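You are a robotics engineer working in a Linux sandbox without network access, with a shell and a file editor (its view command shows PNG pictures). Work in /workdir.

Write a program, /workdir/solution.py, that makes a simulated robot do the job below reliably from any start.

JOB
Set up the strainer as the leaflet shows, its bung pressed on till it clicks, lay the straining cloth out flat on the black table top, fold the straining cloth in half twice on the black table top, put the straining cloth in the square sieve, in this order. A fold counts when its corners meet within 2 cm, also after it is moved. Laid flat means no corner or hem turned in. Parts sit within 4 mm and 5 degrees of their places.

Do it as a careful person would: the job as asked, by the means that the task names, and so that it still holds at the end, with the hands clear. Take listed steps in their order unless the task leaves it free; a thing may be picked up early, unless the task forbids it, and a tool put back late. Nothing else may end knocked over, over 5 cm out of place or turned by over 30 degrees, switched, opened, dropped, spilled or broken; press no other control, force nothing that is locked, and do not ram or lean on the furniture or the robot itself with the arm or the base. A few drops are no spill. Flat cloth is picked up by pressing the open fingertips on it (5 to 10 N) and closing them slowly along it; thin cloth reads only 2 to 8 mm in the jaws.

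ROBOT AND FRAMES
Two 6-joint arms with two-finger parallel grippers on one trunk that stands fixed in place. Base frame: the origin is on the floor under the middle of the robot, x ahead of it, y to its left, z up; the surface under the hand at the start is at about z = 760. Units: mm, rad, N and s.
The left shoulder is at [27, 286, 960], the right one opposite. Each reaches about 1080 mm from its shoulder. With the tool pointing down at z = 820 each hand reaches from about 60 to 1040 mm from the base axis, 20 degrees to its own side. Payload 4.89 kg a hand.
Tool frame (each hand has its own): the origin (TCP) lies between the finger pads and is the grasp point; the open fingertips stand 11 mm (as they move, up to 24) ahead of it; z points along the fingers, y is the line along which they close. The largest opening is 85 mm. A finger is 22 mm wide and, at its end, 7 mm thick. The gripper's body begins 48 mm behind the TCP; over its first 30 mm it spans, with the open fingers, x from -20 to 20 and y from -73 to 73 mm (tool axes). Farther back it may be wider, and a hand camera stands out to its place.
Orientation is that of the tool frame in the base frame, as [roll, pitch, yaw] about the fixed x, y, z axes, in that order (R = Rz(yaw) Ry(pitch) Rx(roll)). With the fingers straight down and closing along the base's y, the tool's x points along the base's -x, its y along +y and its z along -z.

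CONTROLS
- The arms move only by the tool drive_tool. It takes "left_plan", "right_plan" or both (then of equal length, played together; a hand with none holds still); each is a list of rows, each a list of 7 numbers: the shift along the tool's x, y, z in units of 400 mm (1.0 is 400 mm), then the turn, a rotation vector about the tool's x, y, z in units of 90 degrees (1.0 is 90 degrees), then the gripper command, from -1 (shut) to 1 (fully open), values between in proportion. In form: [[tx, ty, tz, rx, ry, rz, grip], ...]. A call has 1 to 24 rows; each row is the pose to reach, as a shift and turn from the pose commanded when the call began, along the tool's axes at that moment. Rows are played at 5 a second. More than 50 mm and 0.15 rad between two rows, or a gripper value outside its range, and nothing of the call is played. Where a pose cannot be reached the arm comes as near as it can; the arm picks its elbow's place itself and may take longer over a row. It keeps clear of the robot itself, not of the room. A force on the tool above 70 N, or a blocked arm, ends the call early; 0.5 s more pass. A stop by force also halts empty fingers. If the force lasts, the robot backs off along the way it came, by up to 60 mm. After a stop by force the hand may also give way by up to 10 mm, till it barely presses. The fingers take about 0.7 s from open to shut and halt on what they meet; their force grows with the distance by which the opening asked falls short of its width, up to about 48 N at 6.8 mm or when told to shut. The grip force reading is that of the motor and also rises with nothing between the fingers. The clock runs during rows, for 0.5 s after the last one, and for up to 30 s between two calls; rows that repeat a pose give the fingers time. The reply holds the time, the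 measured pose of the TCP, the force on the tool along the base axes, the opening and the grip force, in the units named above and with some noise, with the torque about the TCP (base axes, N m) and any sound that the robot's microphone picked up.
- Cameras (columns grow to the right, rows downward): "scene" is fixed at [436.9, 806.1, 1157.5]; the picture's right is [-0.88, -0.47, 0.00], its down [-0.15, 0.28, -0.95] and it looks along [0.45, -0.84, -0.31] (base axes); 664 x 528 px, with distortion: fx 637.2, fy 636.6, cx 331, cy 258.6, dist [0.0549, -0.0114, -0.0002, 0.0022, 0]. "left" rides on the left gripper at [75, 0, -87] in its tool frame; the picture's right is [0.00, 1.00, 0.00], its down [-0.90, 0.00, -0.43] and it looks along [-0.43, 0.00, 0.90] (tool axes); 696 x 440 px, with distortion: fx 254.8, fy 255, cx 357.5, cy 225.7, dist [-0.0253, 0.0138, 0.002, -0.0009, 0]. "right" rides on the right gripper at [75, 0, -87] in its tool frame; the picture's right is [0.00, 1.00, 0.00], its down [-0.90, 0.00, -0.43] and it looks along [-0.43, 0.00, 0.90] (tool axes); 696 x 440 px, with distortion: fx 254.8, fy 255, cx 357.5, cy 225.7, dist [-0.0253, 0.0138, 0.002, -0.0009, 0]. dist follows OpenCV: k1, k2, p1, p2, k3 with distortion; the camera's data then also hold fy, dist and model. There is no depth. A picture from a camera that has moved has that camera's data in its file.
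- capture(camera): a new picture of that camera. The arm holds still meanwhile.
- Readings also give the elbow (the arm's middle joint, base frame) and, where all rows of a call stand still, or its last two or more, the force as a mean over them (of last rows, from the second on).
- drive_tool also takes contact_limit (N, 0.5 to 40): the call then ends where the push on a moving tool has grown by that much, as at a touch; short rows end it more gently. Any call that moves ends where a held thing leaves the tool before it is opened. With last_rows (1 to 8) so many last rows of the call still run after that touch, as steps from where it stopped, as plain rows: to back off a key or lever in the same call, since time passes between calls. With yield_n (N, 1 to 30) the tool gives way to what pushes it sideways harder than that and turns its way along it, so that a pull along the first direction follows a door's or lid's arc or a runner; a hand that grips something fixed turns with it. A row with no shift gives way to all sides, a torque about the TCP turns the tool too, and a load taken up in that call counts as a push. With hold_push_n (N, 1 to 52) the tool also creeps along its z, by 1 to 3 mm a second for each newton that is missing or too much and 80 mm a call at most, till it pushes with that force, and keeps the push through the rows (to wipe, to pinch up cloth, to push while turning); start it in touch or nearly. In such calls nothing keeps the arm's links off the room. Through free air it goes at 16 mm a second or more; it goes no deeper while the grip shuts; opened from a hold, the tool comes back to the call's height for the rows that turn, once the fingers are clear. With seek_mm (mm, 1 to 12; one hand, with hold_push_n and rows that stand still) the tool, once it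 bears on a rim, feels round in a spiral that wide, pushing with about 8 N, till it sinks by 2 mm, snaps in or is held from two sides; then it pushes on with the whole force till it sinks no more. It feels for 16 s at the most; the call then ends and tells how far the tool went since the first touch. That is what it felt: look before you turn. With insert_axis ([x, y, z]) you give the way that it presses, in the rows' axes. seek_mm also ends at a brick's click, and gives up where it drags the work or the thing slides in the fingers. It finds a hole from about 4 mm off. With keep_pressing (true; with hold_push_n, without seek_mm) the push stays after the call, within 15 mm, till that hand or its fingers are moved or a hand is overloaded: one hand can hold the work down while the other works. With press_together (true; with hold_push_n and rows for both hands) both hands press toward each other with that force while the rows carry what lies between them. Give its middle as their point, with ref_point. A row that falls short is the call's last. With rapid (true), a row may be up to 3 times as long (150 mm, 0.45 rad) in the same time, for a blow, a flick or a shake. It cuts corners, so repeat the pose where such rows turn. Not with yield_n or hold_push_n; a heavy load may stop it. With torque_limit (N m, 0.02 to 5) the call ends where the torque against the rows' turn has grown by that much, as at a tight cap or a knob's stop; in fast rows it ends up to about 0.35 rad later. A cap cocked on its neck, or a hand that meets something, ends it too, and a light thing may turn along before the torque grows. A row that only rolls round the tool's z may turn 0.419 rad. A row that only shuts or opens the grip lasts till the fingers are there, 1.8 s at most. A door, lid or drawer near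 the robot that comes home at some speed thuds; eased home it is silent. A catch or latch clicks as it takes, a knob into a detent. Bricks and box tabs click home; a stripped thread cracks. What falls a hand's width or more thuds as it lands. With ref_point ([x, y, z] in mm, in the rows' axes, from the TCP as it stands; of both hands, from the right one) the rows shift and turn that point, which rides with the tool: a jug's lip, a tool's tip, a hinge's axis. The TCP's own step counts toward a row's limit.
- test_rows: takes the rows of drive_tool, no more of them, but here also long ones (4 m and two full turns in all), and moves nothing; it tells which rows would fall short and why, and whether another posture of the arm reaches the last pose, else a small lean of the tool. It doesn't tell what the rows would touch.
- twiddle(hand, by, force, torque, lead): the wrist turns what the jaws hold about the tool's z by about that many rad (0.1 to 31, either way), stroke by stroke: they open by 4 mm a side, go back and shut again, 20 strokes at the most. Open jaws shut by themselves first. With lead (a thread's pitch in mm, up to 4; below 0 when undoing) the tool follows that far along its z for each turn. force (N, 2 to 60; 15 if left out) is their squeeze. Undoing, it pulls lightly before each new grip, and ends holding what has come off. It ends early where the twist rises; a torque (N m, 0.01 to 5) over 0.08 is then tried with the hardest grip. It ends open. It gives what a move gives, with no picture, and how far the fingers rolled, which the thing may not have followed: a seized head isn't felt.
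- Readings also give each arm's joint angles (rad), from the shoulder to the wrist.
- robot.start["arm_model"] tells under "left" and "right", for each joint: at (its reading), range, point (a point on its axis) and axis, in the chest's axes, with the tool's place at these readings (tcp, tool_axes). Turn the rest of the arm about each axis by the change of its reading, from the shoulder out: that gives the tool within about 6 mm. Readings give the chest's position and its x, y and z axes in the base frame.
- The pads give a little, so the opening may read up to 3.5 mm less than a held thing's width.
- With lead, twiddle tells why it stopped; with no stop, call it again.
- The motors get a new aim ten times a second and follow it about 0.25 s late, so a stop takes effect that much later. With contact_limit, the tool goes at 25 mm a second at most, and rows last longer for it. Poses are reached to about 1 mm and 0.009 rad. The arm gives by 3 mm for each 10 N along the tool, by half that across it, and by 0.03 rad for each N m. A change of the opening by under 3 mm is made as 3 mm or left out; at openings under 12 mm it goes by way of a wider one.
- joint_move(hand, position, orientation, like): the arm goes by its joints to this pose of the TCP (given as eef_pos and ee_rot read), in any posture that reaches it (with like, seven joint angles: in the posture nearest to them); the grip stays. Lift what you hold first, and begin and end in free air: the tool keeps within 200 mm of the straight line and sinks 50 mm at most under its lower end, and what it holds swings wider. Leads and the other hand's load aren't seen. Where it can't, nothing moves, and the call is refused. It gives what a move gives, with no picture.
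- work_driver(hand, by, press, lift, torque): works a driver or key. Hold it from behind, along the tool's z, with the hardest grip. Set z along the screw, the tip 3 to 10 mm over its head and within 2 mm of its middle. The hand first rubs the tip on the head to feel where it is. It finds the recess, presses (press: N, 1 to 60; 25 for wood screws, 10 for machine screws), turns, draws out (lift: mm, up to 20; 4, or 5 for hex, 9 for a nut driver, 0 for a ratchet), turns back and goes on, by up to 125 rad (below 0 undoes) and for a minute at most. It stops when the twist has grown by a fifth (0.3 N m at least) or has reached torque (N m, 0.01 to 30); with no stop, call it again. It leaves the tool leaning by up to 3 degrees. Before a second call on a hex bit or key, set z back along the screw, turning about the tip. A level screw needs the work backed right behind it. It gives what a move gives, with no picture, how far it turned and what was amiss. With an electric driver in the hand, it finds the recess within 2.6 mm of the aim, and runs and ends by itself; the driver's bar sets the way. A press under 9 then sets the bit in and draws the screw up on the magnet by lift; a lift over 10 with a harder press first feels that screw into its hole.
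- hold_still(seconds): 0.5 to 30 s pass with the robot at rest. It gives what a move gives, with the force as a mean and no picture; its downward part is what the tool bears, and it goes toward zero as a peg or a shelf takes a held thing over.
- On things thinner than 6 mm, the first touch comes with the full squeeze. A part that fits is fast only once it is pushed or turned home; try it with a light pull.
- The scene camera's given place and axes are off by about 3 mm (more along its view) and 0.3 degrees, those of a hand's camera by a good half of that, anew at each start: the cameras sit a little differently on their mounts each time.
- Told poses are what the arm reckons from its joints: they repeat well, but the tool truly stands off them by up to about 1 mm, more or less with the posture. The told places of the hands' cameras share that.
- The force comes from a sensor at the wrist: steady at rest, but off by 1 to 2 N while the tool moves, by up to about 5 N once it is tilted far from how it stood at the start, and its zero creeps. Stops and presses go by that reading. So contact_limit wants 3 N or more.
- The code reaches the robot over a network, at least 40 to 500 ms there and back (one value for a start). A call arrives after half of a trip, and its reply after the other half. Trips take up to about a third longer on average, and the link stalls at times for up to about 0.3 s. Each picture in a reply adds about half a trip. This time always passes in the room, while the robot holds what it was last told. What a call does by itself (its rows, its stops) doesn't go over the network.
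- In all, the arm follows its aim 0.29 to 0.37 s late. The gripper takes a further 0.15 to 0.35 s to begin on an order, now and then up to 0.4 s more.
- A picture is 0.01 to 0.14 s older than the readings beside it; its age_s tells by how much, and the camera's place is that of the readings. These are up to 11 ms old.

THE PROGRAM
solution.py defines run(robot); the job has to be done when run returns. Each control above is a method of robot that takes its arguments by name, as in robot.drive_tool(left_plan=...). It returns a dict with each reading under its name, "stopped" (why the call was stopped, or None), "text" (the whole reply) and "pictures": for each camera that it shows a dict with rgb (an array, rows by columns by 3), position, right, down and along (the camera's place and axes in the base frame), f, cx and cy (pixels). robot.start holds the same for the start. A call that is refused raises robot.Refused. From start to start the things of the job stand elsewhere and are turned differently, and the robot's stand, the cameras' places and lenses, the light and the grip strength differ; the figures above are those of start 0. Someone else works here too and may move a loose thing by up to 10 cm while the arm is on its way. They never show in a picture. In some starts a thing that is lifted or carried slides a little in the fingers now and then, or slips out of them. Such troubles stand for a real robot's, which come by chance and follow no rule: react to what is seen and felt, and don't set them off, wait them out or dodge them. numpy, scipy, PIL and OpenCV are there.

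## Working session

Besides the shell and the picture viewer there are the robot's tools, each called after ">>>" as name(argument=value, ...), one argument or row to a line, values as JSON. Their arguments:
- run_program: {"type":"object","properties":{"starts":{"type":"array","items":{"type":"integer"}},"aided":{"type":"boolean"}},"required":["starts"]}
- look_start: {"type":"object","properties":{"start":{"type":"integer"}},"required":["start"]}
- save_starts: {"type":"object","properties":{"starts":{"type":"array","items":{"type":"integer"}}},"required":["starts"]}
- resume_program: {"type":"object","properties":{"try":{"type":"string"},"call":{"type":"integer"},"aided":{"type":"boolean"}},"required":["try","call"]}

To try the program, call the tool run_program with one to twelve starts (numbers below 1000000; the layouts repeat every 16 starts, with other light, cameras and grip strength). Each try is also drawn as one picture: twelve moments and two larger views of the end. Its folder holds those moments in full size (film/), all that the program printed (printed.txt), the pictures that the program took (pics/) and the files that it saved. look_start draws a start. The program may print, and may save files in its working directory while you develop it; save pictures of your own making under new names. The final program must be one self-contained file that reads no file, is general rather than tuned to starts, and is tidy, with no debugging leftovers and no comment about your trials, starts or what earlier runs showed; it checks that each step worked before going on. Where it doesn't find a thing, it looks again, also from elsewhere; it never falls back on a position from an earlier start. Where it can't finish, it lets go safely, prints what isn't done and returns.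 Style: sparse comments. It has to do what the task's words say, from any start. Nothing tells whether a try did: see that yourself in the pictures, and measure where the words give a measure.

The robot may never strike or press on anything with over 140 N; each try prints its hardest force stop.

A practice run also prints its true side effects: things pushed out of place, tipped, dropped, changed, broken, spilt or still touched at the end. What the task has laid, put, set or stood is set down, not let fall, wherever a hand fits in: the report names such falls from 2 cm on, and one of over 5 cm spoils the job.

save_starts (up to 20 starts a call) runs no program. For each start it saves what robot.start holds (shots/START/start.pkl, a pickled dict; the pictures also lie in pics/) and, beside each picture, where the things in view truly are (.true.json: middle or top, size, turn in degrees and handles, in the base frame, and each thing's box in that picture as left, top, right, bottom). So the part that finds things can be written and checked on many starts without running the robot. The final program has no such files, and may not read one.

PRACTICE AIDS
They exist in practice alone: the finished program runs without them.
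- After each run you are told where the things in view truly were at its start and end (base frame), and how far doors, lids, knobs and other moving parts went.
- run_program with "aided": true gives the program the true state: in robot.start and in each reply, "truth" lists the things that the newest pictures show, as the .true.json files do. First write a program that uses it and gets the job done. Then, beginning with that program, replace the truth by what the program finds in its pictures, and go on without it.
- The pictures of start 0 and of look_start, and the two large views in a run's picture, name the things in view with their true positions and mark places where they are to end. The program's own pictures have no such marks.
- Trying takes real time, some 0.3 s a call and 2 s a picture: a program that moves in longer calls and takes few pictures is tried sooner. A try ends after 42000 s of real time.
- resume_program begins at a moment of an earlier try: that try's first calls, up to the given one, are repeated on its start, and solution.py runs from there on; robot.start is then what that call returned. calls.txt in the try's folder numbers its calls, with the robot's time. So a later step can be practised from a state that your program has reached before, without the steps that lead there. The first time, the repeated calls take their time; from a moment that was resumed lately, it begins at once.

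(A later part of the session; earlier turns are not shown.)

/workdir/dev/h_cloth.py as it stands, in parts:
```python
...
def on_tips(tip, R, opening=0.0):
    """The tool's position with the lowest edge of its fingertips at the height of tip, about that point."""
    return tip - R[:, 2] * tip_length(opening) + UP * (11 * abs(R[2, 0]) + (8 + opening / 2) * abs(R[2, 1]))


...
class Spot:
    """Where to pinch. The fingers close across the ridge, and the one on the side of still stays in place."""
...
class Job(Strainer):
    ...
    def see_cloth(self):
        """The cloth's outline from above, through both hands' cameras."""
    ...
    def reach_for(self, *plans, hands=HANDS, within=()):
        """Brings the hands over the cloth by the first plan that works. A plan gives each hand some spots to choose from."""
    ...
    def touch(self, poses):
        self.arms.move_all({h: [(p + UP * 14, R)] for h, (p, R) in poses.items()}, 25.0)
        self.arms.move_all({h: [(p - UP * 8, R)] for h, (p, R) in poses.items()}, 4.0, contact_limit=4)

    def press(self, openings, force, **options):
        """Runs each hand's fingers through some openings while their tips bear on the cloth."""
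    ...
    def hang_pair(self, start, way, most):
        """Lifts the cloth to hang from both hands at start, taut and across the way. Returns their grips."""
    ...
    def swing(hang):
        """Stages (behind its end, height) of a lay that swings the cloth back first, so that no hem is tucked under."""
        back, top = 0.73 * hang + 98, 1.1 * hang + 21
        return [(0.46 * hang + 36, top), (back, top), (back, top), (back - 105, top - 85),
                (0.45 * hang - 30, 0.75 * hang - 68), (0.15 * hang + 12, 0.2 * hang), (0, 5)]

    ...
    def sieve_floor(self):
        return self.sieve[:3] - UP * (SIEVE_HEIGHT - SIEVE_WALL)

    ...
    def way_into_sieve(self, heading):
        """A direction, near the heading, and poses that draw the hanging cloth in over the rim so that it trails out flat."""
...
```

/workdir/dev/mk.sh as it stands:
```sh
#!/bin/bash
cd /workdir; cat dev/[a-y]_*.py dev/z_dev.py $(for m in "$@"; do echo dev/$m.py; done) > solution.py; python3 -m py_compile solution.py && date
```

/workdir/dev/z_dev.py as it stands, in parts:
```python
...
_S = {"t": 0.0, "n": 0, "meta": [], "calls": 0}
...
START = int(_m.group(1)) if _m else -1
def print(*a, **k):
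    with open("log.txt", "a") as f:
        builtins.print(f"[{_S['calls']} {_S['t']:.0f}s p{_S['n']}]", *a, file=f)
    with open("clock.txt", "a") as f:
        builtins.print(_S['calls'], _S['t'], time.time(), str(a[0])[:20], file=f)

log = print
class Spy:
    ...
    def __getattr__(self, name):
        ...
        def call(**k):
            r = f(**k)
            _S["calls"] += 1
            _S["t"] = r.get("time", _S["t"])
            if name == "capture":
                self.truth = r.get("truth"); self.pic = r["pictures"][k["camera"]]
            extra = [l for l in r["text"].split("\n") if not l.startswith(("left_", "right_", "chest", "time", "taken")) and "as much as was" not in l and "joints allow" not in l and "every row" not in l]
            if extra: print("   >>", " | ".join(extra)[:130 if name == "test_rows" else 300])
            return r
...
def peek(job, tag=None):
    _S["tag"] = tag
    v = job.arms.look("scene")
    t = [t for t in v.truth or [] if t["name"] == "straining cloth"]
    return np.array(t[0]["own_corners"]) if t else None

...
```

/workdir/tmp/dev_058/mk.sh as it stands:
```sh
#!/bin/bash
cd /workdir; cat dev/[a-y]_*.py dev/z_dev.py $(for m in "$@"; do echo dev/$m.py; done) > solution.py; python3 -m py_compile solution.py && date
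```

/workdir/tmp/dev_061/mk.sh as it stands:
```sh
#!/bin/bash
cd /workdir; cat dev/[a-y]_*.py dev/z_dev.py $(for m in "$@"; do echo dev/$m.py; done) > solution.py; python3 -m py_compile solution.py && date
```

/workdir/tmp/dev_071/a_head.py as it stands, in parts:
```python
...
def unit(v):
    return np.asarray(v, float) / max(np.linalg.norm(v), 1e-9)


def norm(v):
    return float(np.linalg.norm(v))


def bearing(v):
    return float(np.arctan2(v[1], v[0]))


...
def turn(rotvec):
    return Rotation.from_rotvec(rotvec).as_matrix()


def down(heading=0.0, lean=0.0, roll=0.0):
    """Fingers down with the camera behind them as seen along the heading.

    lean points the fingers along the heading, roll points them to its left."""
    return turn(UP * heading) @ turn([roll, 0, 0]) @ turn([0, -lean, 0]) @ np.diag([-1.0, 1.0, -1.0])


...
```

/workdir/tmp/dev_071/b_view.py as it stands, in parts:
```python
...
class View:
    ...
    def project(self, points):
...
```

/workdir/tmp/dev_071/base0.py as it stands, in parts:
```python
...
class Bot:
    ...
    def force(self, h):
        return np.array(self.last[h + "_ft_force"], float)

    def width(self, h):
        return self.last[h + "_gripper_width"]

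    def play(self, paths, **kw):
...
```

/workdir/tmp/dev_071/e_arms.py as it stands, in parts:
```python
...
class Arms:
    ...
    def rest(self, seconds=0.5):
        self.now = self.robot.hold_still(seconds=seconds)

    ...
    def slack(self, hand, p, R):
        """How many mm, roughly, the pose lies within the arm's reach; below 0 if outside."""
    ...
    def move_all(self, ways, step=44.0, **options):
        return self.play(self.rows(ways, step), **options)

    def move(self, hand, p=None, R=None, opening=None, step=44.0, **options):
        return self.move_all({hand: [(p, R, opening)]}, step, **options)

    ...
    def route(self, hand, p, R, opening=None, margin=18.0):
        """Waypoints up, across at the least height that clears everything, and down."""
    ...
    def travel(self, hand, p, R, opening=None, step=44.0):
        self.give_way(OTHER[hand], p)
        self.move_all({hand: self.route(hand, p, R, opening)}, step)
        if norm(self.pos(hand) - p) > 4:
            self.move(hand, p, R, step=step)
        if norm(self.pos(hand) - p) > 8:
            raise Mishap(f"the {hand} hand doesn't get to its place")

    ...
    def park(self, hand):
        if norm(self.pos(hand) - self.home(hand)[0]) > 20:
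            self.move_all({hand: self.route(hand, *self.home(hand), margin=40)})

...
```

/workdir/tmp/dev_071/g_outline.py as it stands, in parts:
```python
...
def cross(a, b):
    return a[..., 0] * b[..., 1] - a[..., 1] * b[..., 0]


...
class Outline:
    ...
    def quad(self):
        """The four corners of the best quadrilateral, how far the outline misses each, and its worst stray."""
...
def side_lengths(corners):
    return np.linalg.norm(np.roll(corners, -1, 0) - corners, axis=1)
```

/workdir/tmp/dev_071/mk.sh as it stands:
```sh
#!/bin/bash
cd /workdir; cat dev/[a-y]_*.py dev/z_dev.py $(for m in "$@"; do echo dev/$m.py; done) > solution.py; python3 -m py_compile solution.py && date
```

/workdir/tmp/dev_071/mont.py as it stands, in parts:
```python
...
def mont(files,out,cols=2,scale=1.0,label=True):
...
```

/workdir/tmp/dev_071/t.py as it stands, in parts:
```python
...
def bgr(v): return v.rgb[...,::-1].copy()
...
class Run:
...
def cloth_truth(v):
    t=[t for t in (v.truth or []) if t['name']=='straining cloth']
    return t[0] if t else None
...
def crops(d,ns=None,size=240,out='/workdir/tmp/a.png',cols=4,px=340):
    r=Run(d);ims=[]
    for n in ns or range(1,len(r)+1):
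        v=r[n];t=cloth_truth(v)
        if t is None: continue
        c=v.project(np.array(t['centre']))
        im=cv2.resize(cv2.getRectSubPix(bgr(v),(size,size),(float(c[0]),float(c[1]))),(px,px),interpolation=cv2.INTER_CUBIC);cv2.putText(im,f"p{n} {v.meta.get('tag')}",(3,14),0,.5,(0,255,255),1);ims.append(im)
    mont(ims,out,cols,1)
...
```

```bash
cd /workdir; python3 dev/st.py 086_start85; sed -i 's/"stops so far"//; s/if not l.startswith(("left_", "right_", "chest", "time", "taken"))/if not l.startswith(("left_", "right_", "chest", "time", "taken", "stops so far"))/' dev/z_dev.py; grep -c "stops so far" dev/z_dev.py
cat > dev/x.py <<'E'

RUN = int(re.search(r"(\d+)_start", os.getcwd()).group(1))
FRAME = {}
def state(job, tag, cams=()):
    K = peek(job, str(tag)); a = job.arms
    o, d = FRAME["a"], FRAME["d"]
    Q = np.c_[(K - o) @ d, (K - o) @ np.cross(UP, d), K[:, 2] - TABLE]
    log("RESULT", tag, [(round(a.width(h), 1), round(a.force(h)[2], 1), round(a.tip(h)[2] - TABLE, 1)) for h in HANDS], Q.round().astype(int).tolist(), "gap", int(max(norm(p - q) for p in K for q in K)))
    for h in cams:
        _S["tag"] = f"{tag} {h}"; a.look(h)

def look(job):
    o = job.see_cloth(); c, b, s = o.quad()
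    log("quad", c.round().tolist(), side_lengths(c).round(), b.round(), round(s, 1), round(o.area / CLOTH_SIDE ** 2, 3), o.cut.mean())
    return o, c, b

ENDS = {85: ([422.0, 61.0], [582.5, 63.0]), 83: ([421.5, 59.5], [581.5, 62.0]), 80: ([422.0, 62.5], [581.0, 59.5]), 95: ([402.5, 153.5], [541.0, 79.0])}
def ends():
    a, b = (at(q, TABLE) for q in ENDS[START])
    FRAME.update(a=a, d=unit(b - a))
    return a, b, unit(b - a)

def place(job, specs):
    """specs: hand -> (place, direction of the camera side, lean toward the camera side, opening)"""
    arms, poses = job.arms, {}
    for h, (q, e, lean, w) in specs.items():
        R = down(bearing(-e), lean)
        poses[h] = on_tips(q, R, w), R
        job.spots[h] = Spot(q, e, w, -e); job.stills[h] = np.zeros(3)
    log("gap", arms.gap(poses), [arms.slack(h, *poses[h]) for h in poses])
    return poses

def go(job, poses):
    job.arms.move_all({h: job.arms.route(h, p + UP * 60, R, job.spots[h].opening) for h, (p, R) in poses.items()})

def EXP(job):
    arms = job.arms; a, b, d = ends()
    pin = Spot(b - d * 79, d, 80, d, slant=np.cross(d, UP) * 0.25)
    poses = job.reach_for([[pin], [Spot(b - d * 21, -d, 80, -d, slant=np.cross(UP, d) * 0.45)]])
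    first, second = sorted(HANDS, key=lambda h: job.spots[h] is not pin)
    log(first, second, [arms.rot(h)[:, 0] @ d for h in (first, second)])
    state(job, "start")
    job.touch(poses)
    job.press({h: np.r_[80, 80, np.linspace(80, 26, 13), 26, 26] for h in HANDS}, 7, keep_pressing=True)
    state(job, "arch", HANDS)
    with suppress(Slipped):
        arms.move(second, arms.pos(second) + UP * 7)
    state(job, "lifted", [second])
    p, R = arms.pos(second), arms.rot(second)
    arms.play({second: [(p, R, w) for w in (19, 13, 13)]})
    state(job, "13", [second])
    arms.play({second: [(p, R, w) for w in (0, 0, 0)]})
    state(job, "shut", HANDS)
E
cat > dev/hp <<'E'
#!/bin/bash
# hp [size] [cols]: log and hand-camera close-ups of the last run
cd /workdir; d=$(ls runs | tail -1); echo $d; grep -v truth runs/$d/log.txt | cut -c1-220; dev/py <<F
r=Run('$d');ims=[];size=${1:-240};px=360
for n in range(1,len(r)+1):
    v=r[n]
    if v.meta['cam']=='scene':
        if '${3:-}' and v.meta.get('tag') in '${3:-}'.split(','):
            t=cloth_truth(v);c=v.project(np.array(t['centre']));sz=240
        else: continue
    else:
        h=v.meta['cam'];c=v.project(np.array(v.meta['now'][h+'_eef_pos'])+v.tool[:,2]*15);sz=size
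    im=cv2.resize(cv2.getRectSubPix(bgr(v),(sz,sz),(float(c[0]),float(c[1]))),(px,px),interpolation=cv2.INTER_CUBIC)
    if v.meta['cam']!='scene':
        lo,hi=np.percentile(im,[25,99.5]);im=np.clip((im-lo*.6)/(hi-lo*.6)*255,0,255).astype(np.uint8)
    cv2.putText(im,f"p{n} {v.meta.get('tag')}",(3,14),0,.5,(0,255,255),1);ims.append(im)
mont(ims,'/workdir/tmp/a.png',${2:-4},1)
F
E
chmod +x dev/hp; dev/mk.sh stdata m18 x
```

```text
1
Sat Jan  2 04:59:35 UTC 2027
```

>>> resume_program(
  try="086_start85",
  call=352,
  aided=true,
)

```text
start 85: the program ran to its end; ended at 753 s after 20 calls; force stops 0; side effects: st cloth is still touched; picture: runs/089_start85/film.png
truly, at the start (base frame, mm): straining pan middle [739.0, 355.0, 790.0], turned -43.0 degrees; support bar middle [519.0, -435.0, 781.0], turned -74.0 degrees; support bar middle [563.0, -423.0, 781.0], turned -74.0 degrees; support bar middle [608.0, -410.0, 781.0], turned -74.0 degrees; square sieve middle [842.0, -354.0, 786.0], turned -122.0 degrees; drain bung middle [936.0, 157.0, 772.0], turned -37.0 degrees; straining cloth middle [765.0, -47.0, 778.0], its own corners [[754.0, -77.0, 761.0], [856.0, -104.0, 765.0], [773.0, 38.0, 761.0], [611.0, -46.0, 761.0]], 34% lying open; black table top top [775.0, 50.0, 760.0], turned 0.0 degrees; square sieve top [842.0, -354.0, 772.0], turned -122.0 degrees; aluminium guide bar middle [800.0, 580.0, 769.0], turned -2.0 degrees; sieve board middle [681.0, -390.0, 768.0], turned -74.0 degrees
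truly, at the end (base frame, mm): straining pan middle [739.0, 355.0, 790.0], turned -43.0 degrees; square sieve middle [739.0, 354.0, 827.0], turned -43.0 degrees; straining cloth middle [508.0, 62.0, 764.0], its own corners [[586.0, -62.0, 761.0], [583.0, -55.0, 762.0], [585.0, 189.0, 763.0], [585.0, 188.0, 761.0]], 42% lying open; black table top top [775.0, 50.0, 760.0], turned 0.0 degrees
```

```bash
cd /workdir; dev/hp 240 4 arch,shut
```

```text
089_start85
[1 0s p0] plan [0] [('left', array([504.,  62.]), 0.0), ('right', array([562.,  63.]), 0.0)]
[3 719s p0] left right [-0.9198882496149839, 0.8242045926870752]
[4 719s p1] RESULT start [(80.0, 0.3, 64.4), (80.0, 1.5, 66.5)] [[155, -157, 1], [153, -150, 2], [159, 159, 4], [159, 158, 1]] gap 316
[8 732s p2] RESULT arch [(26.4, 8.9, 5.0), (26.4, 7.6, 8.4)] [[158, -129, 1], [156, -122, 2], [160, 131, 4], [160, 131, 1]] gap 260
[12 734s p5] RESULT lifted [(26.4, 8.9, 5.0), (26.4, 1.5, 12.2)] [[158, -129, 1], [156, -122, 2], [160, 131, 4], [160, 131, 1]] gap 260
[15 746s p7] RESULT 13 [(26.4, 9.0, 5.0), (13.2, 1.7, 12.3)] [[161, -127, 1], [160, -119, 2], [161, 131, 3], [160, 131, 1]] gap 258
[18 752s p9] RESULT shut [(26.0, 6.7, 5.0), (4.0, 2.1, 12.4)] [[162, -125, 1], [160, -118, 2], [165, 126, 3], [165, 125, 1]] gap 251
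```

View /workdir/tmp/a.png

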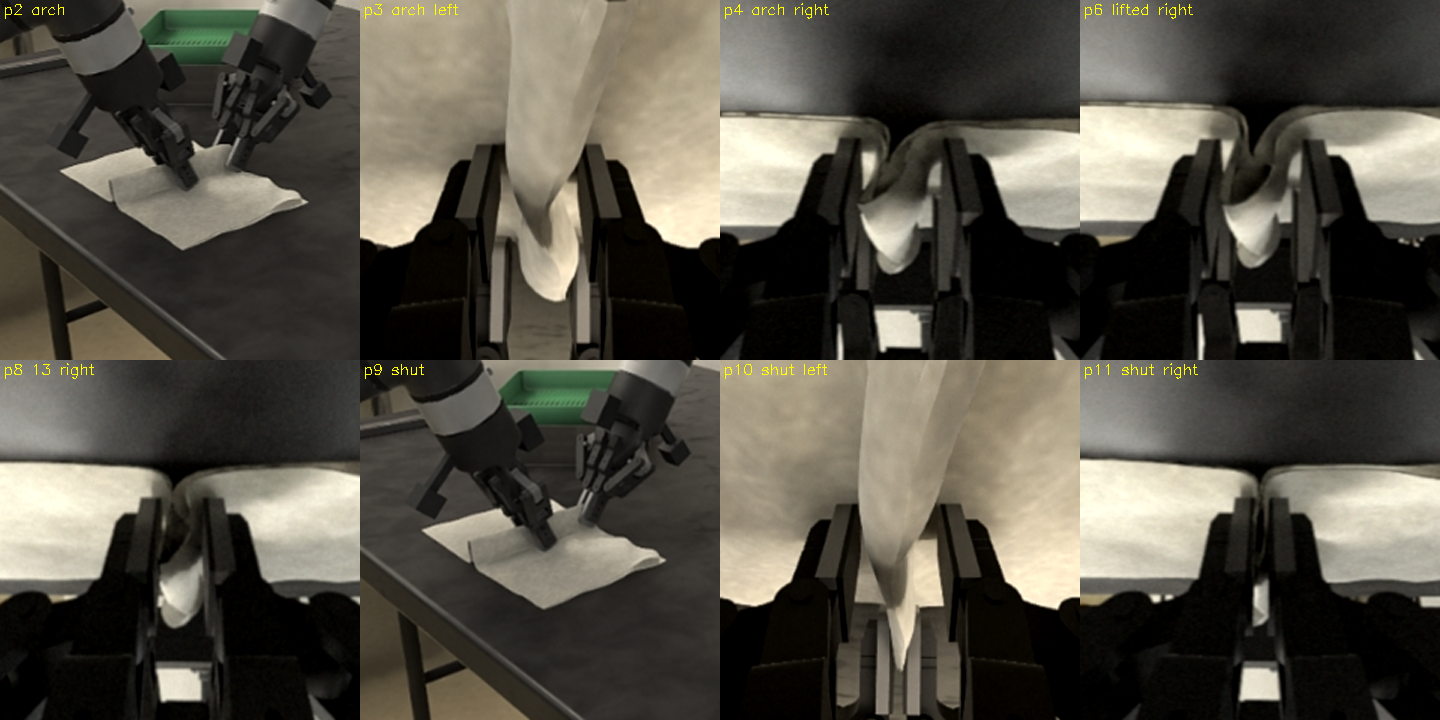

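```bash
cd /workdir
python3 - <<'E'
s=open('dev/x.py').read()
s=s[:s.index('def EXP(job):')]+'''
def side_view(job, q, d, tag, hand="left"):
    """Looks along d at q from low down."""
    arms = job.arms
    R = down(bearing(d), 0.25, 0) @ turn(UP * np.pi) if False else down(bearing(d), 1.0)
    R = turn(np.cross(d, UP) * 0.9) @ down(bearing(-d))
    p = at(q, TABLE + 75) - d * 110
    R = down(bearing(d), 0.75)
    arms.park(OTHER[hand]); arms.travel(hand, p + UP * 25, R, 85.0); _S["tag"] = tag; arms.look(hand)

def grip(job, a, b, off=0.0, low=26, rise=7):
    arms, d = job.arms, unit(b - a)
    n = np.cross(UP, d) * off
    pin = Spot(b - d * 79 + n, d, 80, d, slant=np.cross(d, UP) * 0.25)
    poses = job.reach_for([[pin], [Spot(b - d * 21 + n, -d, 80, -d, slant=np.cross(UP, d) * 0.45)]])
    first, second = sorted(HANDS, key=lambda h: job.spots[h] is not pin)
    job.touch(poses)
    job.press({h: np.r_[80, 80, np.linspace(80, low, 13), low, low] for h in HANDS}, 7, keep_pressing=True)
    state(job, "arch", [second])
    def clamp(h):
        with suppress(Slipped):
            arms.move(h, arms.pos(h) + UP * rise)
        arms.play({h: [(arms.pos(h), arms.rot(h), w) for w in (19, 13, 0, 0)]})
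    clamp(second); state(job, "hem")
    clamp(first); state(job, "middle")
    p, R = arms.pos(first), arms.rot(first)
    with suppress(Slipped):
        arms.play({first: [(p, R, w) for w in (14, 26, 40, 40)]})
    arms.move(first, p - d * (norm(b - a) - 101), step=10.0)
    state(job, "over end", [first])
    arms.play({first: [(arms.pos(first), R, w) for w in (30, 20, 13, 0, 0)]})
    state(job, "end", [first])

def EXP(job):
    arms = job.arms; a, b, d = ends()
    grip(job, a, b)
    self = job; pleat = 30
    yaws = np.pi + np.radians([0, 10, -10, 20, -20, -30])
    runways = self.runways((CLOTH_SIDE / 2 + 24, norm(b - a)), 60, yaws, (500.0, 60.0), (0.0,))
    best, lead = runways[0], CLOTH_SIDE / 4 - 0.76 * pleat
    stages = self.swing(CLOTH_SIDE / 2 + 6 - pleat)
    grips = self.hang_pair(best.centre + best.way * (lead - stages[0][0]) + UP * stages[0][1], best.way, norm(b - a) - 20)
    state(job, "hang")
    self.lay(grips, runways, lead, lambda runway: stages, 0.1)
    state(job, "laid")
    way = job.crease
    tips = {h: at(arms.tip(h), TABLE + 2) for h in HANDS}
    Rs = {h: arms.rot(h) for h in HANDS}
    def leaned(x): return {h: [(on_tips(tips[h], turn(np.cross(UP, way) * x) @ Rs[h]), turn(np.cross(UP, way) * x) @ Rs[h])] for h in HANDS}
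    arms.move_all(leaned(-0.4), 10.0); state(job, "bent")
    arms.move_all(leaned(0.3), 10.0)
    arms.play({h: [(arms.pos(h), arms.rot(h), x) for x in (14, 26, 26)] for h in HANDS})
    arms.move_all({h: [(arms.pos(h) + way * 25 + UP * 25,), (arms.pos(h) + way * 35 + UP * 85, None, 44.0)] for h in HANDS}, 12.0)
    state(job, "free")
    o, c, bl = look(job)
    mid = (tips["left"] + tips["right"]) / 2
    side_view(job, mid + [0, 70, 0], np.array([0, -1.0, 0]), "side")
'''
open('dev/x.py','w').write(s)
E
dev/mk.sh stdata m18 x
```

```text
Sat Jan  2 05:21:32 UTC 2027
```

>>> resume_program(
  try="086_start85",
  call=352,
  aided=true,
)

```text
start 85: the program ran to its end; ended at 828 s after 42 calls; force stops 0; side effects: none; picture: runs/090_start85/film.png
truly, at the start (base frame, mm): straining pan middle [739.0, 355.0, 790.0], turned -43.0 degrees; support bar middle [519.0, -435.0, 781.0], turned -74.0 degrees; support bar middle [563.0, -423.0, 781.0], turned -74.0 degrees; support bar middle [608.0, -410.0, 781.0], turned -74.0 degrees; square sieve middle [842.0, -354.0, 786.0], turned -122.0 degrees; drain bung middle [936.0, 157.0, 772.0], turned -37.0 degrees; straining cloth middle [765.0, -47.0, 778.0], its own corners [[754.0, -77.0, 761.0], [856.0, -104.0, 765.0], [773.0, 38.0, 761.0], [611.0, -46.0, 761.0]], 34% lying open; black table top top [775.0, 50.0, 760.0], turned 0.0 degrees; square sieve top [842.0, -354.0, 772.0], turned -122.0 degrees; aluminium guide bar middle [800.0, 580.0, 769.0], turned -2.0 degrees; sieve board middle [681.0, -390.0, 768.0], turned -74.0 degrees
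truly, at the end (base frame, mm): straining pan middle [739.0, 355.0, 790.0], turned -43.0 degrees; support bar middle [692.0, 304.0, 803.0], turned -43.0 degrees; support bar middle [739.0, 356.0, 803.0], turned -43.0 degrees; support bar middle [787.0, 407.0, 803.0], turned -43.0 degrees; square sieve middle [739.0, 354.0, 827.0], turned -43.0 degrees; straining cloth middle [490.0, 65.0, 764.0], its own corners [[566.0, 13.0, 761.0], [553.0, 12.0, 761.0], [573.0, -18.0, 761.0], [575.0, -14.0, 761.0]], 29% lying open; black table top top [775.0, 50.0, 760.0], turned 0.0 degrees; sieve board middle [681.0, -390.0, 768.0], turned -74.0 degrees
```

```bash
cd /workdir; dev/hp 260 4 end,hang,laid,bent,free
```

```text
090_start85
[1 0s p0] plan [0] [('left', array([504.,  62.]), 0.0), ('right', array([562.,  63.]), 0.0)]
[7 734s p1] RESULT arch [(26.0, 8.7, 4.8), (26.4, 6.1, 8.2)] [[160, -128, 1], [159, -121, 2], [159, 131, 3], [158, 131, 1]] gap 259
[9 736s p2]    >> stopped in row 1 (right hand): the held thing left the tool; the commanded pose is now the measured one
[11 748s p3] RESULT hem [(26.0, 7.1, 4.8), (3.6, 1.3, 12.2)] [[162, -125, 1], [161, -117, 2], [162, 127, 3], [162, 127, 1]] gap 252
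[14 765s p4] RESULT middle [(2.4, 0.8, 7.6), (3.6, 1.8, 12.1)] [[148, -124, 3], [142, -109, 2], [163, 126, 3], [164, 126, 1]] gap 250
[17 770s p5] RESULT over end [(40.4, 0.7, 9.5), (3.6, 1.8, 12.1)] [[149, -126, 2], [146, -114, 2], [164, 126, 2], [164, 126, 1]] gap 252
[20 791s p7] RESULT end [(3.2, 1.8, 8.5), (3.6, 1.6, 12.1)] [[135, -125, 2], [133, -114, 2], [158, 126, 3], [158, 127, 1]] gap 252
[23 799s p8] span 116.47450322511406
[25 799s p10] RESULT hang [(2.8, -0.5, 168.1), (3.6, 0.6, 169.1)] [[110, -58, 40], [113, -56, 48], [143, -84, 47], [122, -80, 36]] gap 41
[25 799s p10] lay [446.  61.] [-1.  0.] 1 0 0.0
[30 806s p11] RESULT laid [(3.2, 3.2, 7.2), (3.6, 5.4, 8.2)] [[142, -48, 1], [129, -50, 1], [151, -78, 2], [153, -75, 1]] gap 35
[32 808s p12] RESULT bent [(3.2, 2.5, 5.7), (3.6, 8.4, 6.9)] [[140, -46, 1], [128, -48, 1], [149, -76, 2], [151, -73, 1]] gap 35
[36 815s p13] RESULT free [(44.0, 0.1, 91.7), (44.0, -0.7, 89.7)] [[143, -50, 1], [130, -51, 1], [150, -81, 1], [152, -77, 1]] gap 36
[39 819s p15] quad [[420.0, -13.0], [577.0, -20.0], [576.0, 123.0], [411.0, 135.0]] [158. 143. 165. 148.] [1. 4. 1. 2.] 39.7 0.283 0.0
```

View /workdir/tmp/a.png

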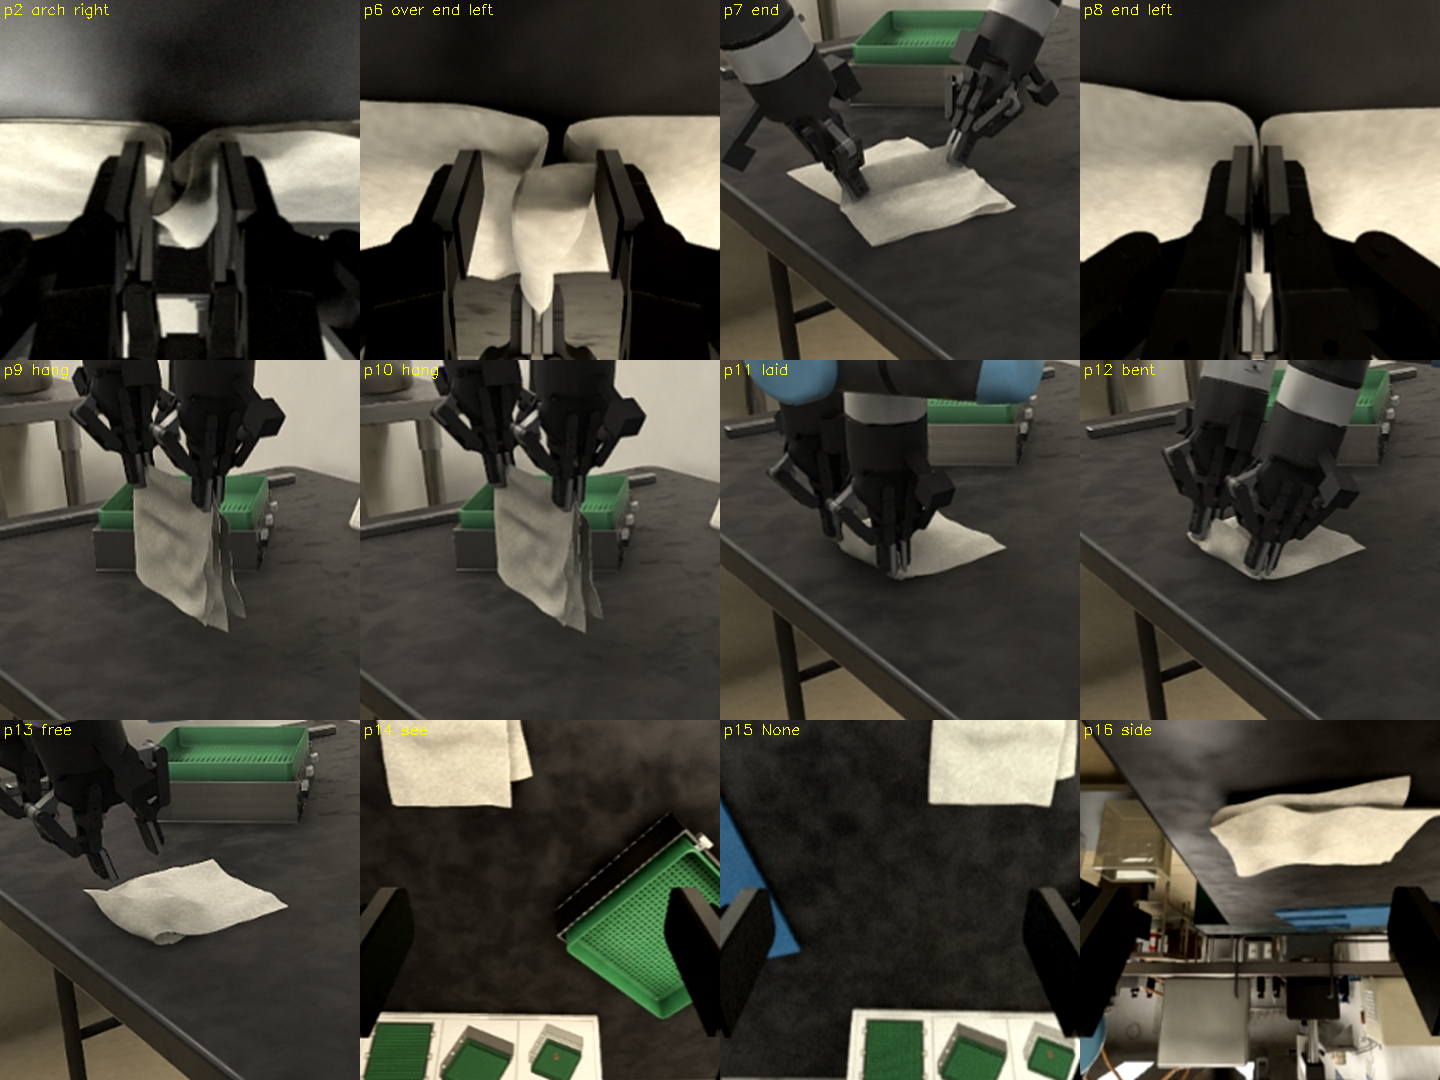

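```bash
cd /workdir; tail -44 runs/090_start85/calls.txt | cut -c1-150 | head -26; awk '{print $1,$2,int($3-t),$4,$5; t=$3}' runs/090_start85/clock.txt | tr '\n' ';'
```

```text
351 711.2 s capture
352 711.5 s capture
353 712.2 s test_rows
354 717.8 s drive_tool
355 719.2 s drive_tool
356 720.5 s drive_tool
357 722.3 s drive_tool
358 734.4 s drive_tool
359 734.5 s capture
360 734.8 s capture
361 736.1 s drive_tool
362 747.7 s drive_tool
363 747.9 s capture
364 749.0 s drive_tool
365 765.0 s drive_tool
366 765.1 s capture
367 767.6 s drive_tool
368 769.7 s drive_tool
369 769.8 s capture
370 770.1 s capture
371 791.2 s drive_tool
372 791.4 s capture
373 791.6 s capture
374 797.4 s drive_tool
375 799.1 s drive_tool
376 799.3 s capture
1 0.0 1798867349 plan ;7 734.4 103 truth ;7 734.4 0 RESULT ;8 734.4 2 truth ;9 736.1 8 >> ;11 747.7 78 truth ;11 747.7 0 RESULT ;14 765.0 136 truth ;14 765.0 0 RESULT ;17 769.7 34 truth ;17 769.7 0 RESULT ;18 769.7 2 truth ;20 791.2 162 truth ;20 791.2 0 RESULT ;21 791.2 2 truth ;23 799.1 69 span ;24 799.1 2 truth ;25 799.1 2 truth ;25 799.1 0 RESULT ;25 799.1 0 lay ;30 806.0 56 truth ;30 806.0 0 RESULT ;32 807.9 22 truth ;32 807.9 0 RESULT ;36 815.3 53 truth ;36 815.3 0 RESULT ;38 819.4 4 truth ;39 819.4 0 truth ;39 819.4 0 quad ;42 827.6 8 truth ;
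```

```bash
cd /workdir; python3 - <<'E'
s=open('dev/x.py').read()
s=s[:s.index('def grip(job')]+'''
def squeeze(job, openings, **options):
    arms, paths = job.arms, {}
    for hand, steps in openings.items():
        p, R = arms.pos(hand), arms.rot(hand)
        paths[hand] = [(p + R[:, 0] * 0.3 * (k % 2 == 0), R, w) for k, w in enumerate(steps)]
    arms.play(paths, **options)

def grip(job, a, b, off=0.0, low=26, rise=7, w1=44, lean=0.25):
    arms, d = job.arms, unit(b - a)
    n = np.cross(UP, d) * off
    end = Spot(a + d * 24 + n, d, w1, d, slant=np.cross(d, UP) * 0.1)
    poses = job.reach_for([[end], [Spot(b - d * 22 + n, -d, 80, -d, slant=np.cross(UP, d) * lean)]])
    first, second = sorted(HANDS, key=lambda h: job.spots[h] is not end)
    log([arms.rot(h)[:, 0] @ d for h in (first, second)])
    job.touch(poses)
    squeeze(job, {first: np.r_[w1, w1, np.linspace(w1, 13, 11), [0] * 7], second: np.r_[80, 80, np.linspace(80, low, 13), [low] * 5]}, hold_push_n=7, keep_pressing=True)
    state(job, "arch", HANDS)
    with suppress(Slipped):
        arms.move(second, arms.pos(second) + UP * rise)
    state(job, "lifted")
    squeeze(job, {second: [19, 13] + [0] * 6})
    state(job, "hem", HANDS)

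def EXP(job):
    arms = job.arms; a, b, d = ends()
    grip(job, a, b)
    arms.move_all({h: [(arms.pos(h) + UP * 170,)] for h in HANDS}, 25.0)
    arms.rest(0.5)
    state(job, "hang")
'''
open('dev/x.py','w').write(s)
E
dev/mk.sh stdata m18 x
```

```text
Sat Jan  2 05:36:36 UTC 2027
```

>>> resume_program(
  try="086_start85",
  call=352,
  aided=true,
)

```text
start 85: the program ran to its end; ended at 754 s after 17 calls; force stops 0; side effects: st cloth is still touched; picture: runs/091_start85/film.png
truly, at the start (base frame, mm): straining pan middle [739.0, 355.0, 790.0], turned -43.0 degrees; support bar middle [519.0, -435.0, 781.0], turned -74.0 degrees; support bar middle [563.0, -423.0, 781.0], turned -74.0 degrees; support bar middle [608.0, -410.0, 781.0], turned -74.0 degrees; square sieve middle [842.0, -354.0, 786.0], turned -122.0 degrees; drain bung middle [936.0, 157.0, 772.0], turned -37.0 degrees; straining cloth middle [765.0, -47.0, 778.0], its own corners [[754.0, -77.0, 761.0], [856.0, -104.0, 765.0], [773.0, 38.0, 761.0], [611.0, -46.0, 761.0]], 34% lying open; black table top top [775.0, 50.0, 760.0], turned 0.0 degrees; square sieve top [842.0, -354.0, 772.0], turned -122.0 degrees; aluminium guide bar middle [800.0, 580.0, 769.0], turned -2.0 degrees; sieve board middle [681.0, -390.0, 768.0], turned -74.0 degrees
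truly, at the end (base frame, mm): straining pan middle [739.0, 355.0, 790.0], turned -43.0 degrees; support bar middle [692.0, 304.0, 803.0], turned -43.0 degrees; support bar middle [739.0, 356.0, 803.0], turned -43.0 degrees; support bar middle [787.0, 407.0, 803.0], turned -43.0 degrees; square sieve middle [739.0, 354.0, 827.0], turned -43.0 degrees; straining cloth middle [508.0, 61.0, 873.0], its own corners [[583.0, 47.0, 808.0], [584.0, 50.0, 817.0], [592.0, 76.0, 809.0], [591.0, 73.0, 806.0]], 8% lying open; black table top top [775.0, 50.0, 760.0], turned 0.0 degrees
```

```bash
cd /workdir; dev/hp 260 4 arch,hem,hang
```

```text
091_start85
[1 0s p0] plan [0] [('left', array([446.,  61.]), 0.0), ('right', array([561.,  63.]), 0.0)]
[2 715s p0] [-0.9698942751392655, -0.8509520809212803]
[6 740s p1] RESULT arch [(1.6, 3.1, 3.6), (26.4, 9.1, 7.9)] [[157, -129, 1], [156, -121, 2], [162, 130, 3], [164, 130, 1]] gap 259
[9 742s p3]    >> stopped in row 1 (right hand): the held thing left the tool; the commanded pose is now the measured one
[10 742s p4] RESULT lifted [(1.6, 9.8, 3.5), (26.4, 1.2, 11.4)] [[156, -130, 1], [154, -123, 2], [162, 130, 3], [164, 130, 1]] gap 260
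[12 750s p5] RESULT hem [(1.6, 12.5, 3.4), (3.6, 0.8, 11.2)] [[159, -124, 1], [157, -116, 2], [167, 125, 3], [168, 124, 1]] gap 249
[17 754s p8] RESULT hang [(1.6, -0.1, 170.7), (3.6, 1.1, 180.8)] [[161, -14, 48], [162, -11, 57], [170, 14, 50], [169, 10, 46]] gap 29
```

View /workdir/tmp/a.png

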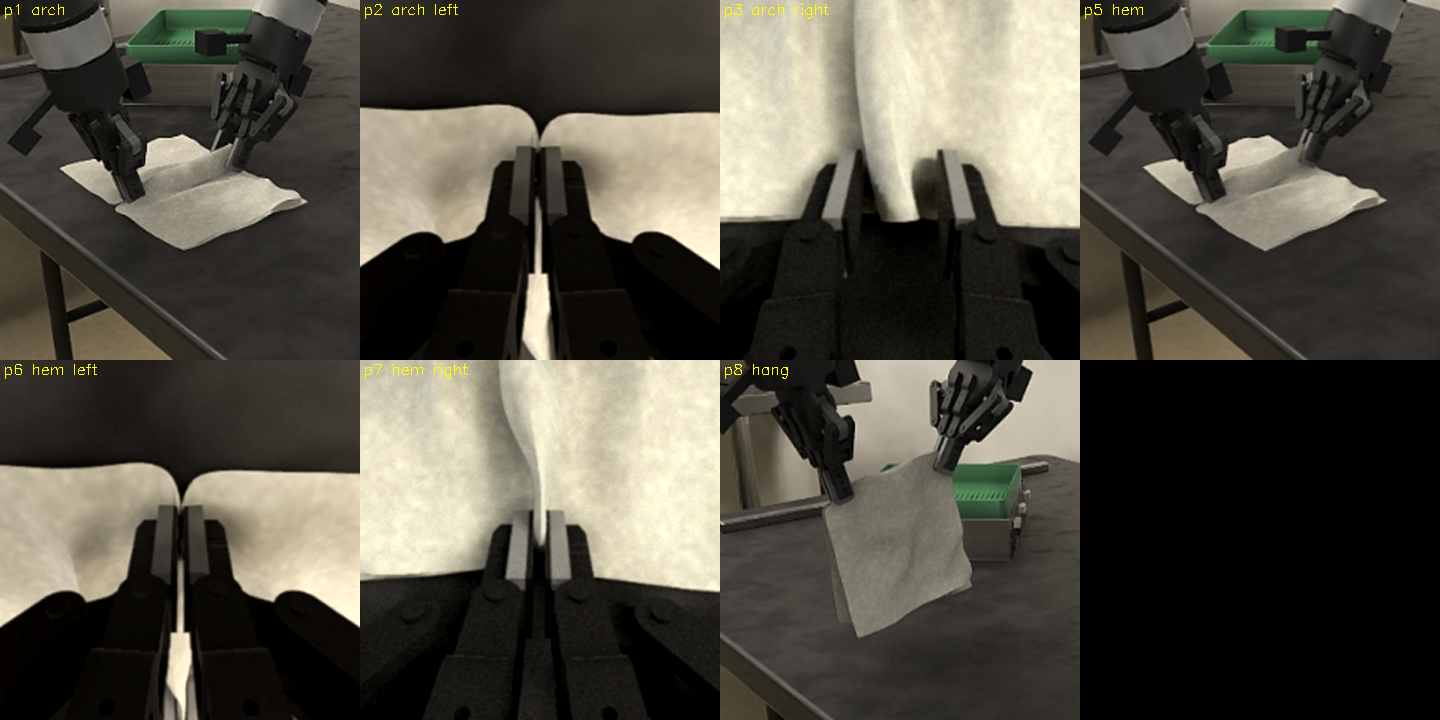

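```bash
cd /workdir; sed -n '/ACT transfer/,+22p' runs/086_start85/log.txt | grep -v "stops so" | cut -c1-200 | head -30; dev/py <<'E'
r=Run('086_start85')
ns=[n for n in range(107,120)]
print([(n,r.meta[n-1]['tag'],r.meta[n-1]['cam']) for n in ns])
crops('086_start85',ns,size=260,cols=5,px=290)
E
```

```text
[382 800s p111] ACT transfer
[384 804s p111] plan [0] [('left', array([417.,  60.]), 0.0)]
[389 817s p111] pinched 1.6
[390 817s p112]    truth [[583, -25, 761], [572, -24, 761], [586, -26, 764], [587, -25, 762]] 783.0 0.24 [11 14  2  4]
[392 822s p113]    truth [[518, 7, 794], [530, 14, 799], [553, 0, 790], [538, -6, 793]] 961.0 0.08 [14 28 16 23]
[401 853s p114]    truth [[603, 305, 801], [655, 344, 827], [654, 324, 832], [693, 234, 777]] 858.0 0.29 [ 70  20 112 117]
[401 853s p114] in sieve [191. 197.  97. 179.] 1.0178822589679486 0.2869822485207101 (array([4.11, 0.75, 3.57, 3.  ]), 15.051263359675254)
[402 853s p114] plan [0] [('left', array([721., 330.]), 0.0)]
[407 868s p114] pinched [('left', 1.6)]
[418 904s p115]    truth [[639, -10, 761], [590, 7, 761], [522, 95, 772], [578, 114, 761]] 790.0 0.3 [ 51 111  60 138]
[419 904s p116]    truth [[639, -10, 761], [590, 7, 761], [522, 95, 772], [578, 114, 761]] 790.0 0.3 [ 51 111  60 138]
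[419 904s p116] quad [[496.0, 11.0], [641.0, -14.0], [596.0, 153.0], [466.0, 175.0]] [147. 172. 132. 166.] [5. 4. 1. 4.] 52.5 0.298 0.0
[419 904s p116] corners [([639, -11], 0.57), ([623, 125], 0.01), ([511, 221], 0.6), ([463, 162], 0.01)] 0.1288687027461929 143.67036586889995
[419 904s p116] ACT pair st0 2
[420 904s p116] plan [0] [('right', array([622.,  11.]), 0.0), ('left', array([521., 195.]), 0.0)]
[425 916s p116] pinched [('right', 1.2), ('left', 2.4)]
[427 926s p116] span 222.34577497745371
[428 926s p117]    truth [[492, 15, 843], [504, -148, 1062], [520, 54, 977], [519, 131, 943]] 1099.0 0.24 [273 219  84 155]
[428 926s p117] lay [703.   4.] [1. 0.] 1 0 0.0
[438 953s p118]    truth [[418, 31, 761], [649, -152, 761], [629, 32, 761], [587, 95, 761]] 782.0 0.69 [294 185  75 180]
[439 953s p119]    truth [[418, 31, 761], [649, -152, 761], [629, 32, 761], [587, 95, 761]] 782.0 0.69 [294 185  75 180]
[439 953s p119] quad [[416.0, 27.0], [659.0, -156.0], [744.0, -17.0], [558.0, 174.0]] [304. 162. 267. 204.] [3. 2. 2. 7.] 94.3 0.709 0.0
[439 953s p119] corners [([417, 28], 0.75), ([659, -155], 0.4), ([707, -103], 0.0), ([722, 125], 0.01), ([699, 164], 0.08), ([532, 166], 0.0)] 0.3756948289631226 294.40228638338783
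[(107, 'hang', 'scene'), (108, None, 'left'), (109, None, 'left'), (110, 'see', 'left'), (111, None, 'right'), (112, 'scooped', 'scene'), (113, 'lifted', 'scene'), (114, 'sieve', 'left'), (115, 'see', 'left'), (116, None, 'right'), (117, 'hang', 'scene'), (118, 'see', 'left'), (119, None, 'right')]
```

View /workdir/tmp/a.png

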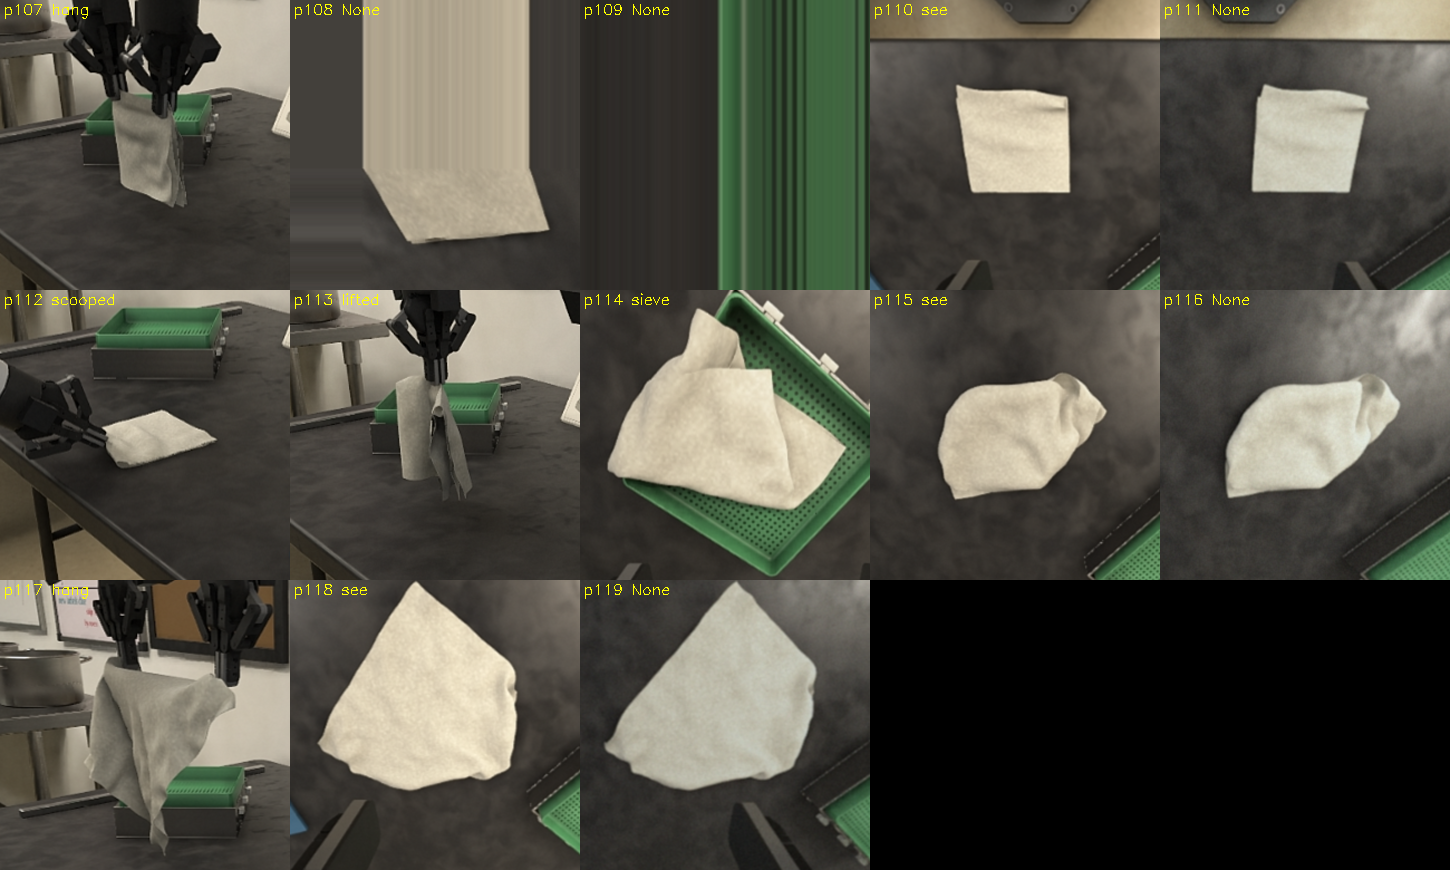

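```bash
cd /workdir; cp dev/x.py tmp/x091.py; sed -n 390,402p runs/086_start85/calls.txt; python3 - <<'E'
s=open('dev/x.py').read()
s=s[:s.index('def EXP(job):')]+'''
def EXP(job):
    arms = job.arms; arms.asked["left"] = 0.0
    FRAME.update(a=job.sieve_floor(), d=np.array([1.0, 0, 0]))
    way, path = job.way_into_sieve(np.pi)
    FRAME.update(d=way); log("way", way, job.sieve_floor())
    arms.move_all({"left": [(at(arms.pos("left"), path[0][0][2]),), path[0]]}, 22.0)
    arms.rest(1.0); state(job, 0)
    for k in range(1, len(path)):
        arms.move_all({"left": path[k:k + 1]}, 10.0); state(job, k)
    arms.play({"left": [(arms.pos("left") + way * 7, arms.rot("left"), 14.0)] * 3}); state(job, "open")
    arms.move("left", arms.pos("left") + UP * 80, step=8.0); state(job, "up")
'''
open('dev/x.py','w').write(s)
E
dev/mk.sh stdata m18 x
```

```text
390 817.2 s capture
391 822.0 s drive_tool
392 822.3 s capture
393 828.0 s drive_tool
394 831.5 s drive_tool
395 833.1 s hold_still
396 838.8 s drive_tool
397 843.4 s drive_tool
398 844.8 s drive_tool
399 847.6 s drive_tool
400 852.8 s drive_tool
401 853.0 s capture
402 853.4 s test_rows
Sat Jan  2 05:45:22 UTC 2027
```

>>> resume_program(
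  try="086_start85",
  call=392,
  aided=true,
)

```text
start 85: the program ran to its end; ended at 853 s after 20 calls; force stops 0; side effects: none; picture: runs/092_start85/film.png
truly, at the start (base frame, mm): straining pan middle [739.0, 355.0, 790.0], turned -43.0 degrees; support bar middle [519.0, -435.0, 781.0], turned -74.0 degrees; support bar middle [563.0, -423.0, 781.0], turned -74.0 degrees; support bar middle [608.0, -410.0, 781.0], turned -74.0 degrees; square sieve middle [842.0, -354.0, 786.0], turned -122.0 degrees; drain bung middle [936.0, 157.0, 772.0], turned -37.0 degrees; straining cloth middle [765.0, -47.0, 778.0], its own corners [[754.0, -77.0, 761.0], [856.0, -104.0, 765.0], [773.0, 38.0, 761.0], [611.0, -46.0, 761.0]], 34% lying open; black table top top [775.0, 50.0, 760.0], turned 0.0 degrees; square sieve top [842.0, -354.0, 772.0], turned -122.0 degrees; aluminium guide bar middle [800.0, 580.0, 769.0], turned -2.0 degrees; sieve board middle [681.0, -390.0, 768.0], turned -74.0 degrees
truly, at the end (base frame, mm): straining pan middle [739.0, 355.0, 790.0], turned -43.0 degrees; support bar middle [692.0, 304.0, 803.0], turned -43.0 degrees; support bar middle [739.0, 356.0, 803.0], turned -43.0 degrees; support bar middle [787.0, 407.0, 803.0], turned -43.0 degrees; square sieve middle [739.0, 354.0, 827.0], turned -43.0 degrees; straining cloth middle [711.0, 323.0, 826.0], its own corners [[609.0, 307.0, 793.0], [649.0, 362.0, 831.0], [655.0, 324.0, 830.0], [702.0, 228.0, 775.0]], 30% lying open; black table top top [775.0, 50.0, 760.0], turned 0.0 degrees; aluminium guide bar middle [800.0, 580.0, 769.0], turned -2.0 degrees; sieve board middle [681.0, -390.0, 768.0], turned -74.0 degrees; strainer leaflet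 middle [1074.0, 68.0, 893.0], turned -91.0 degrees
```

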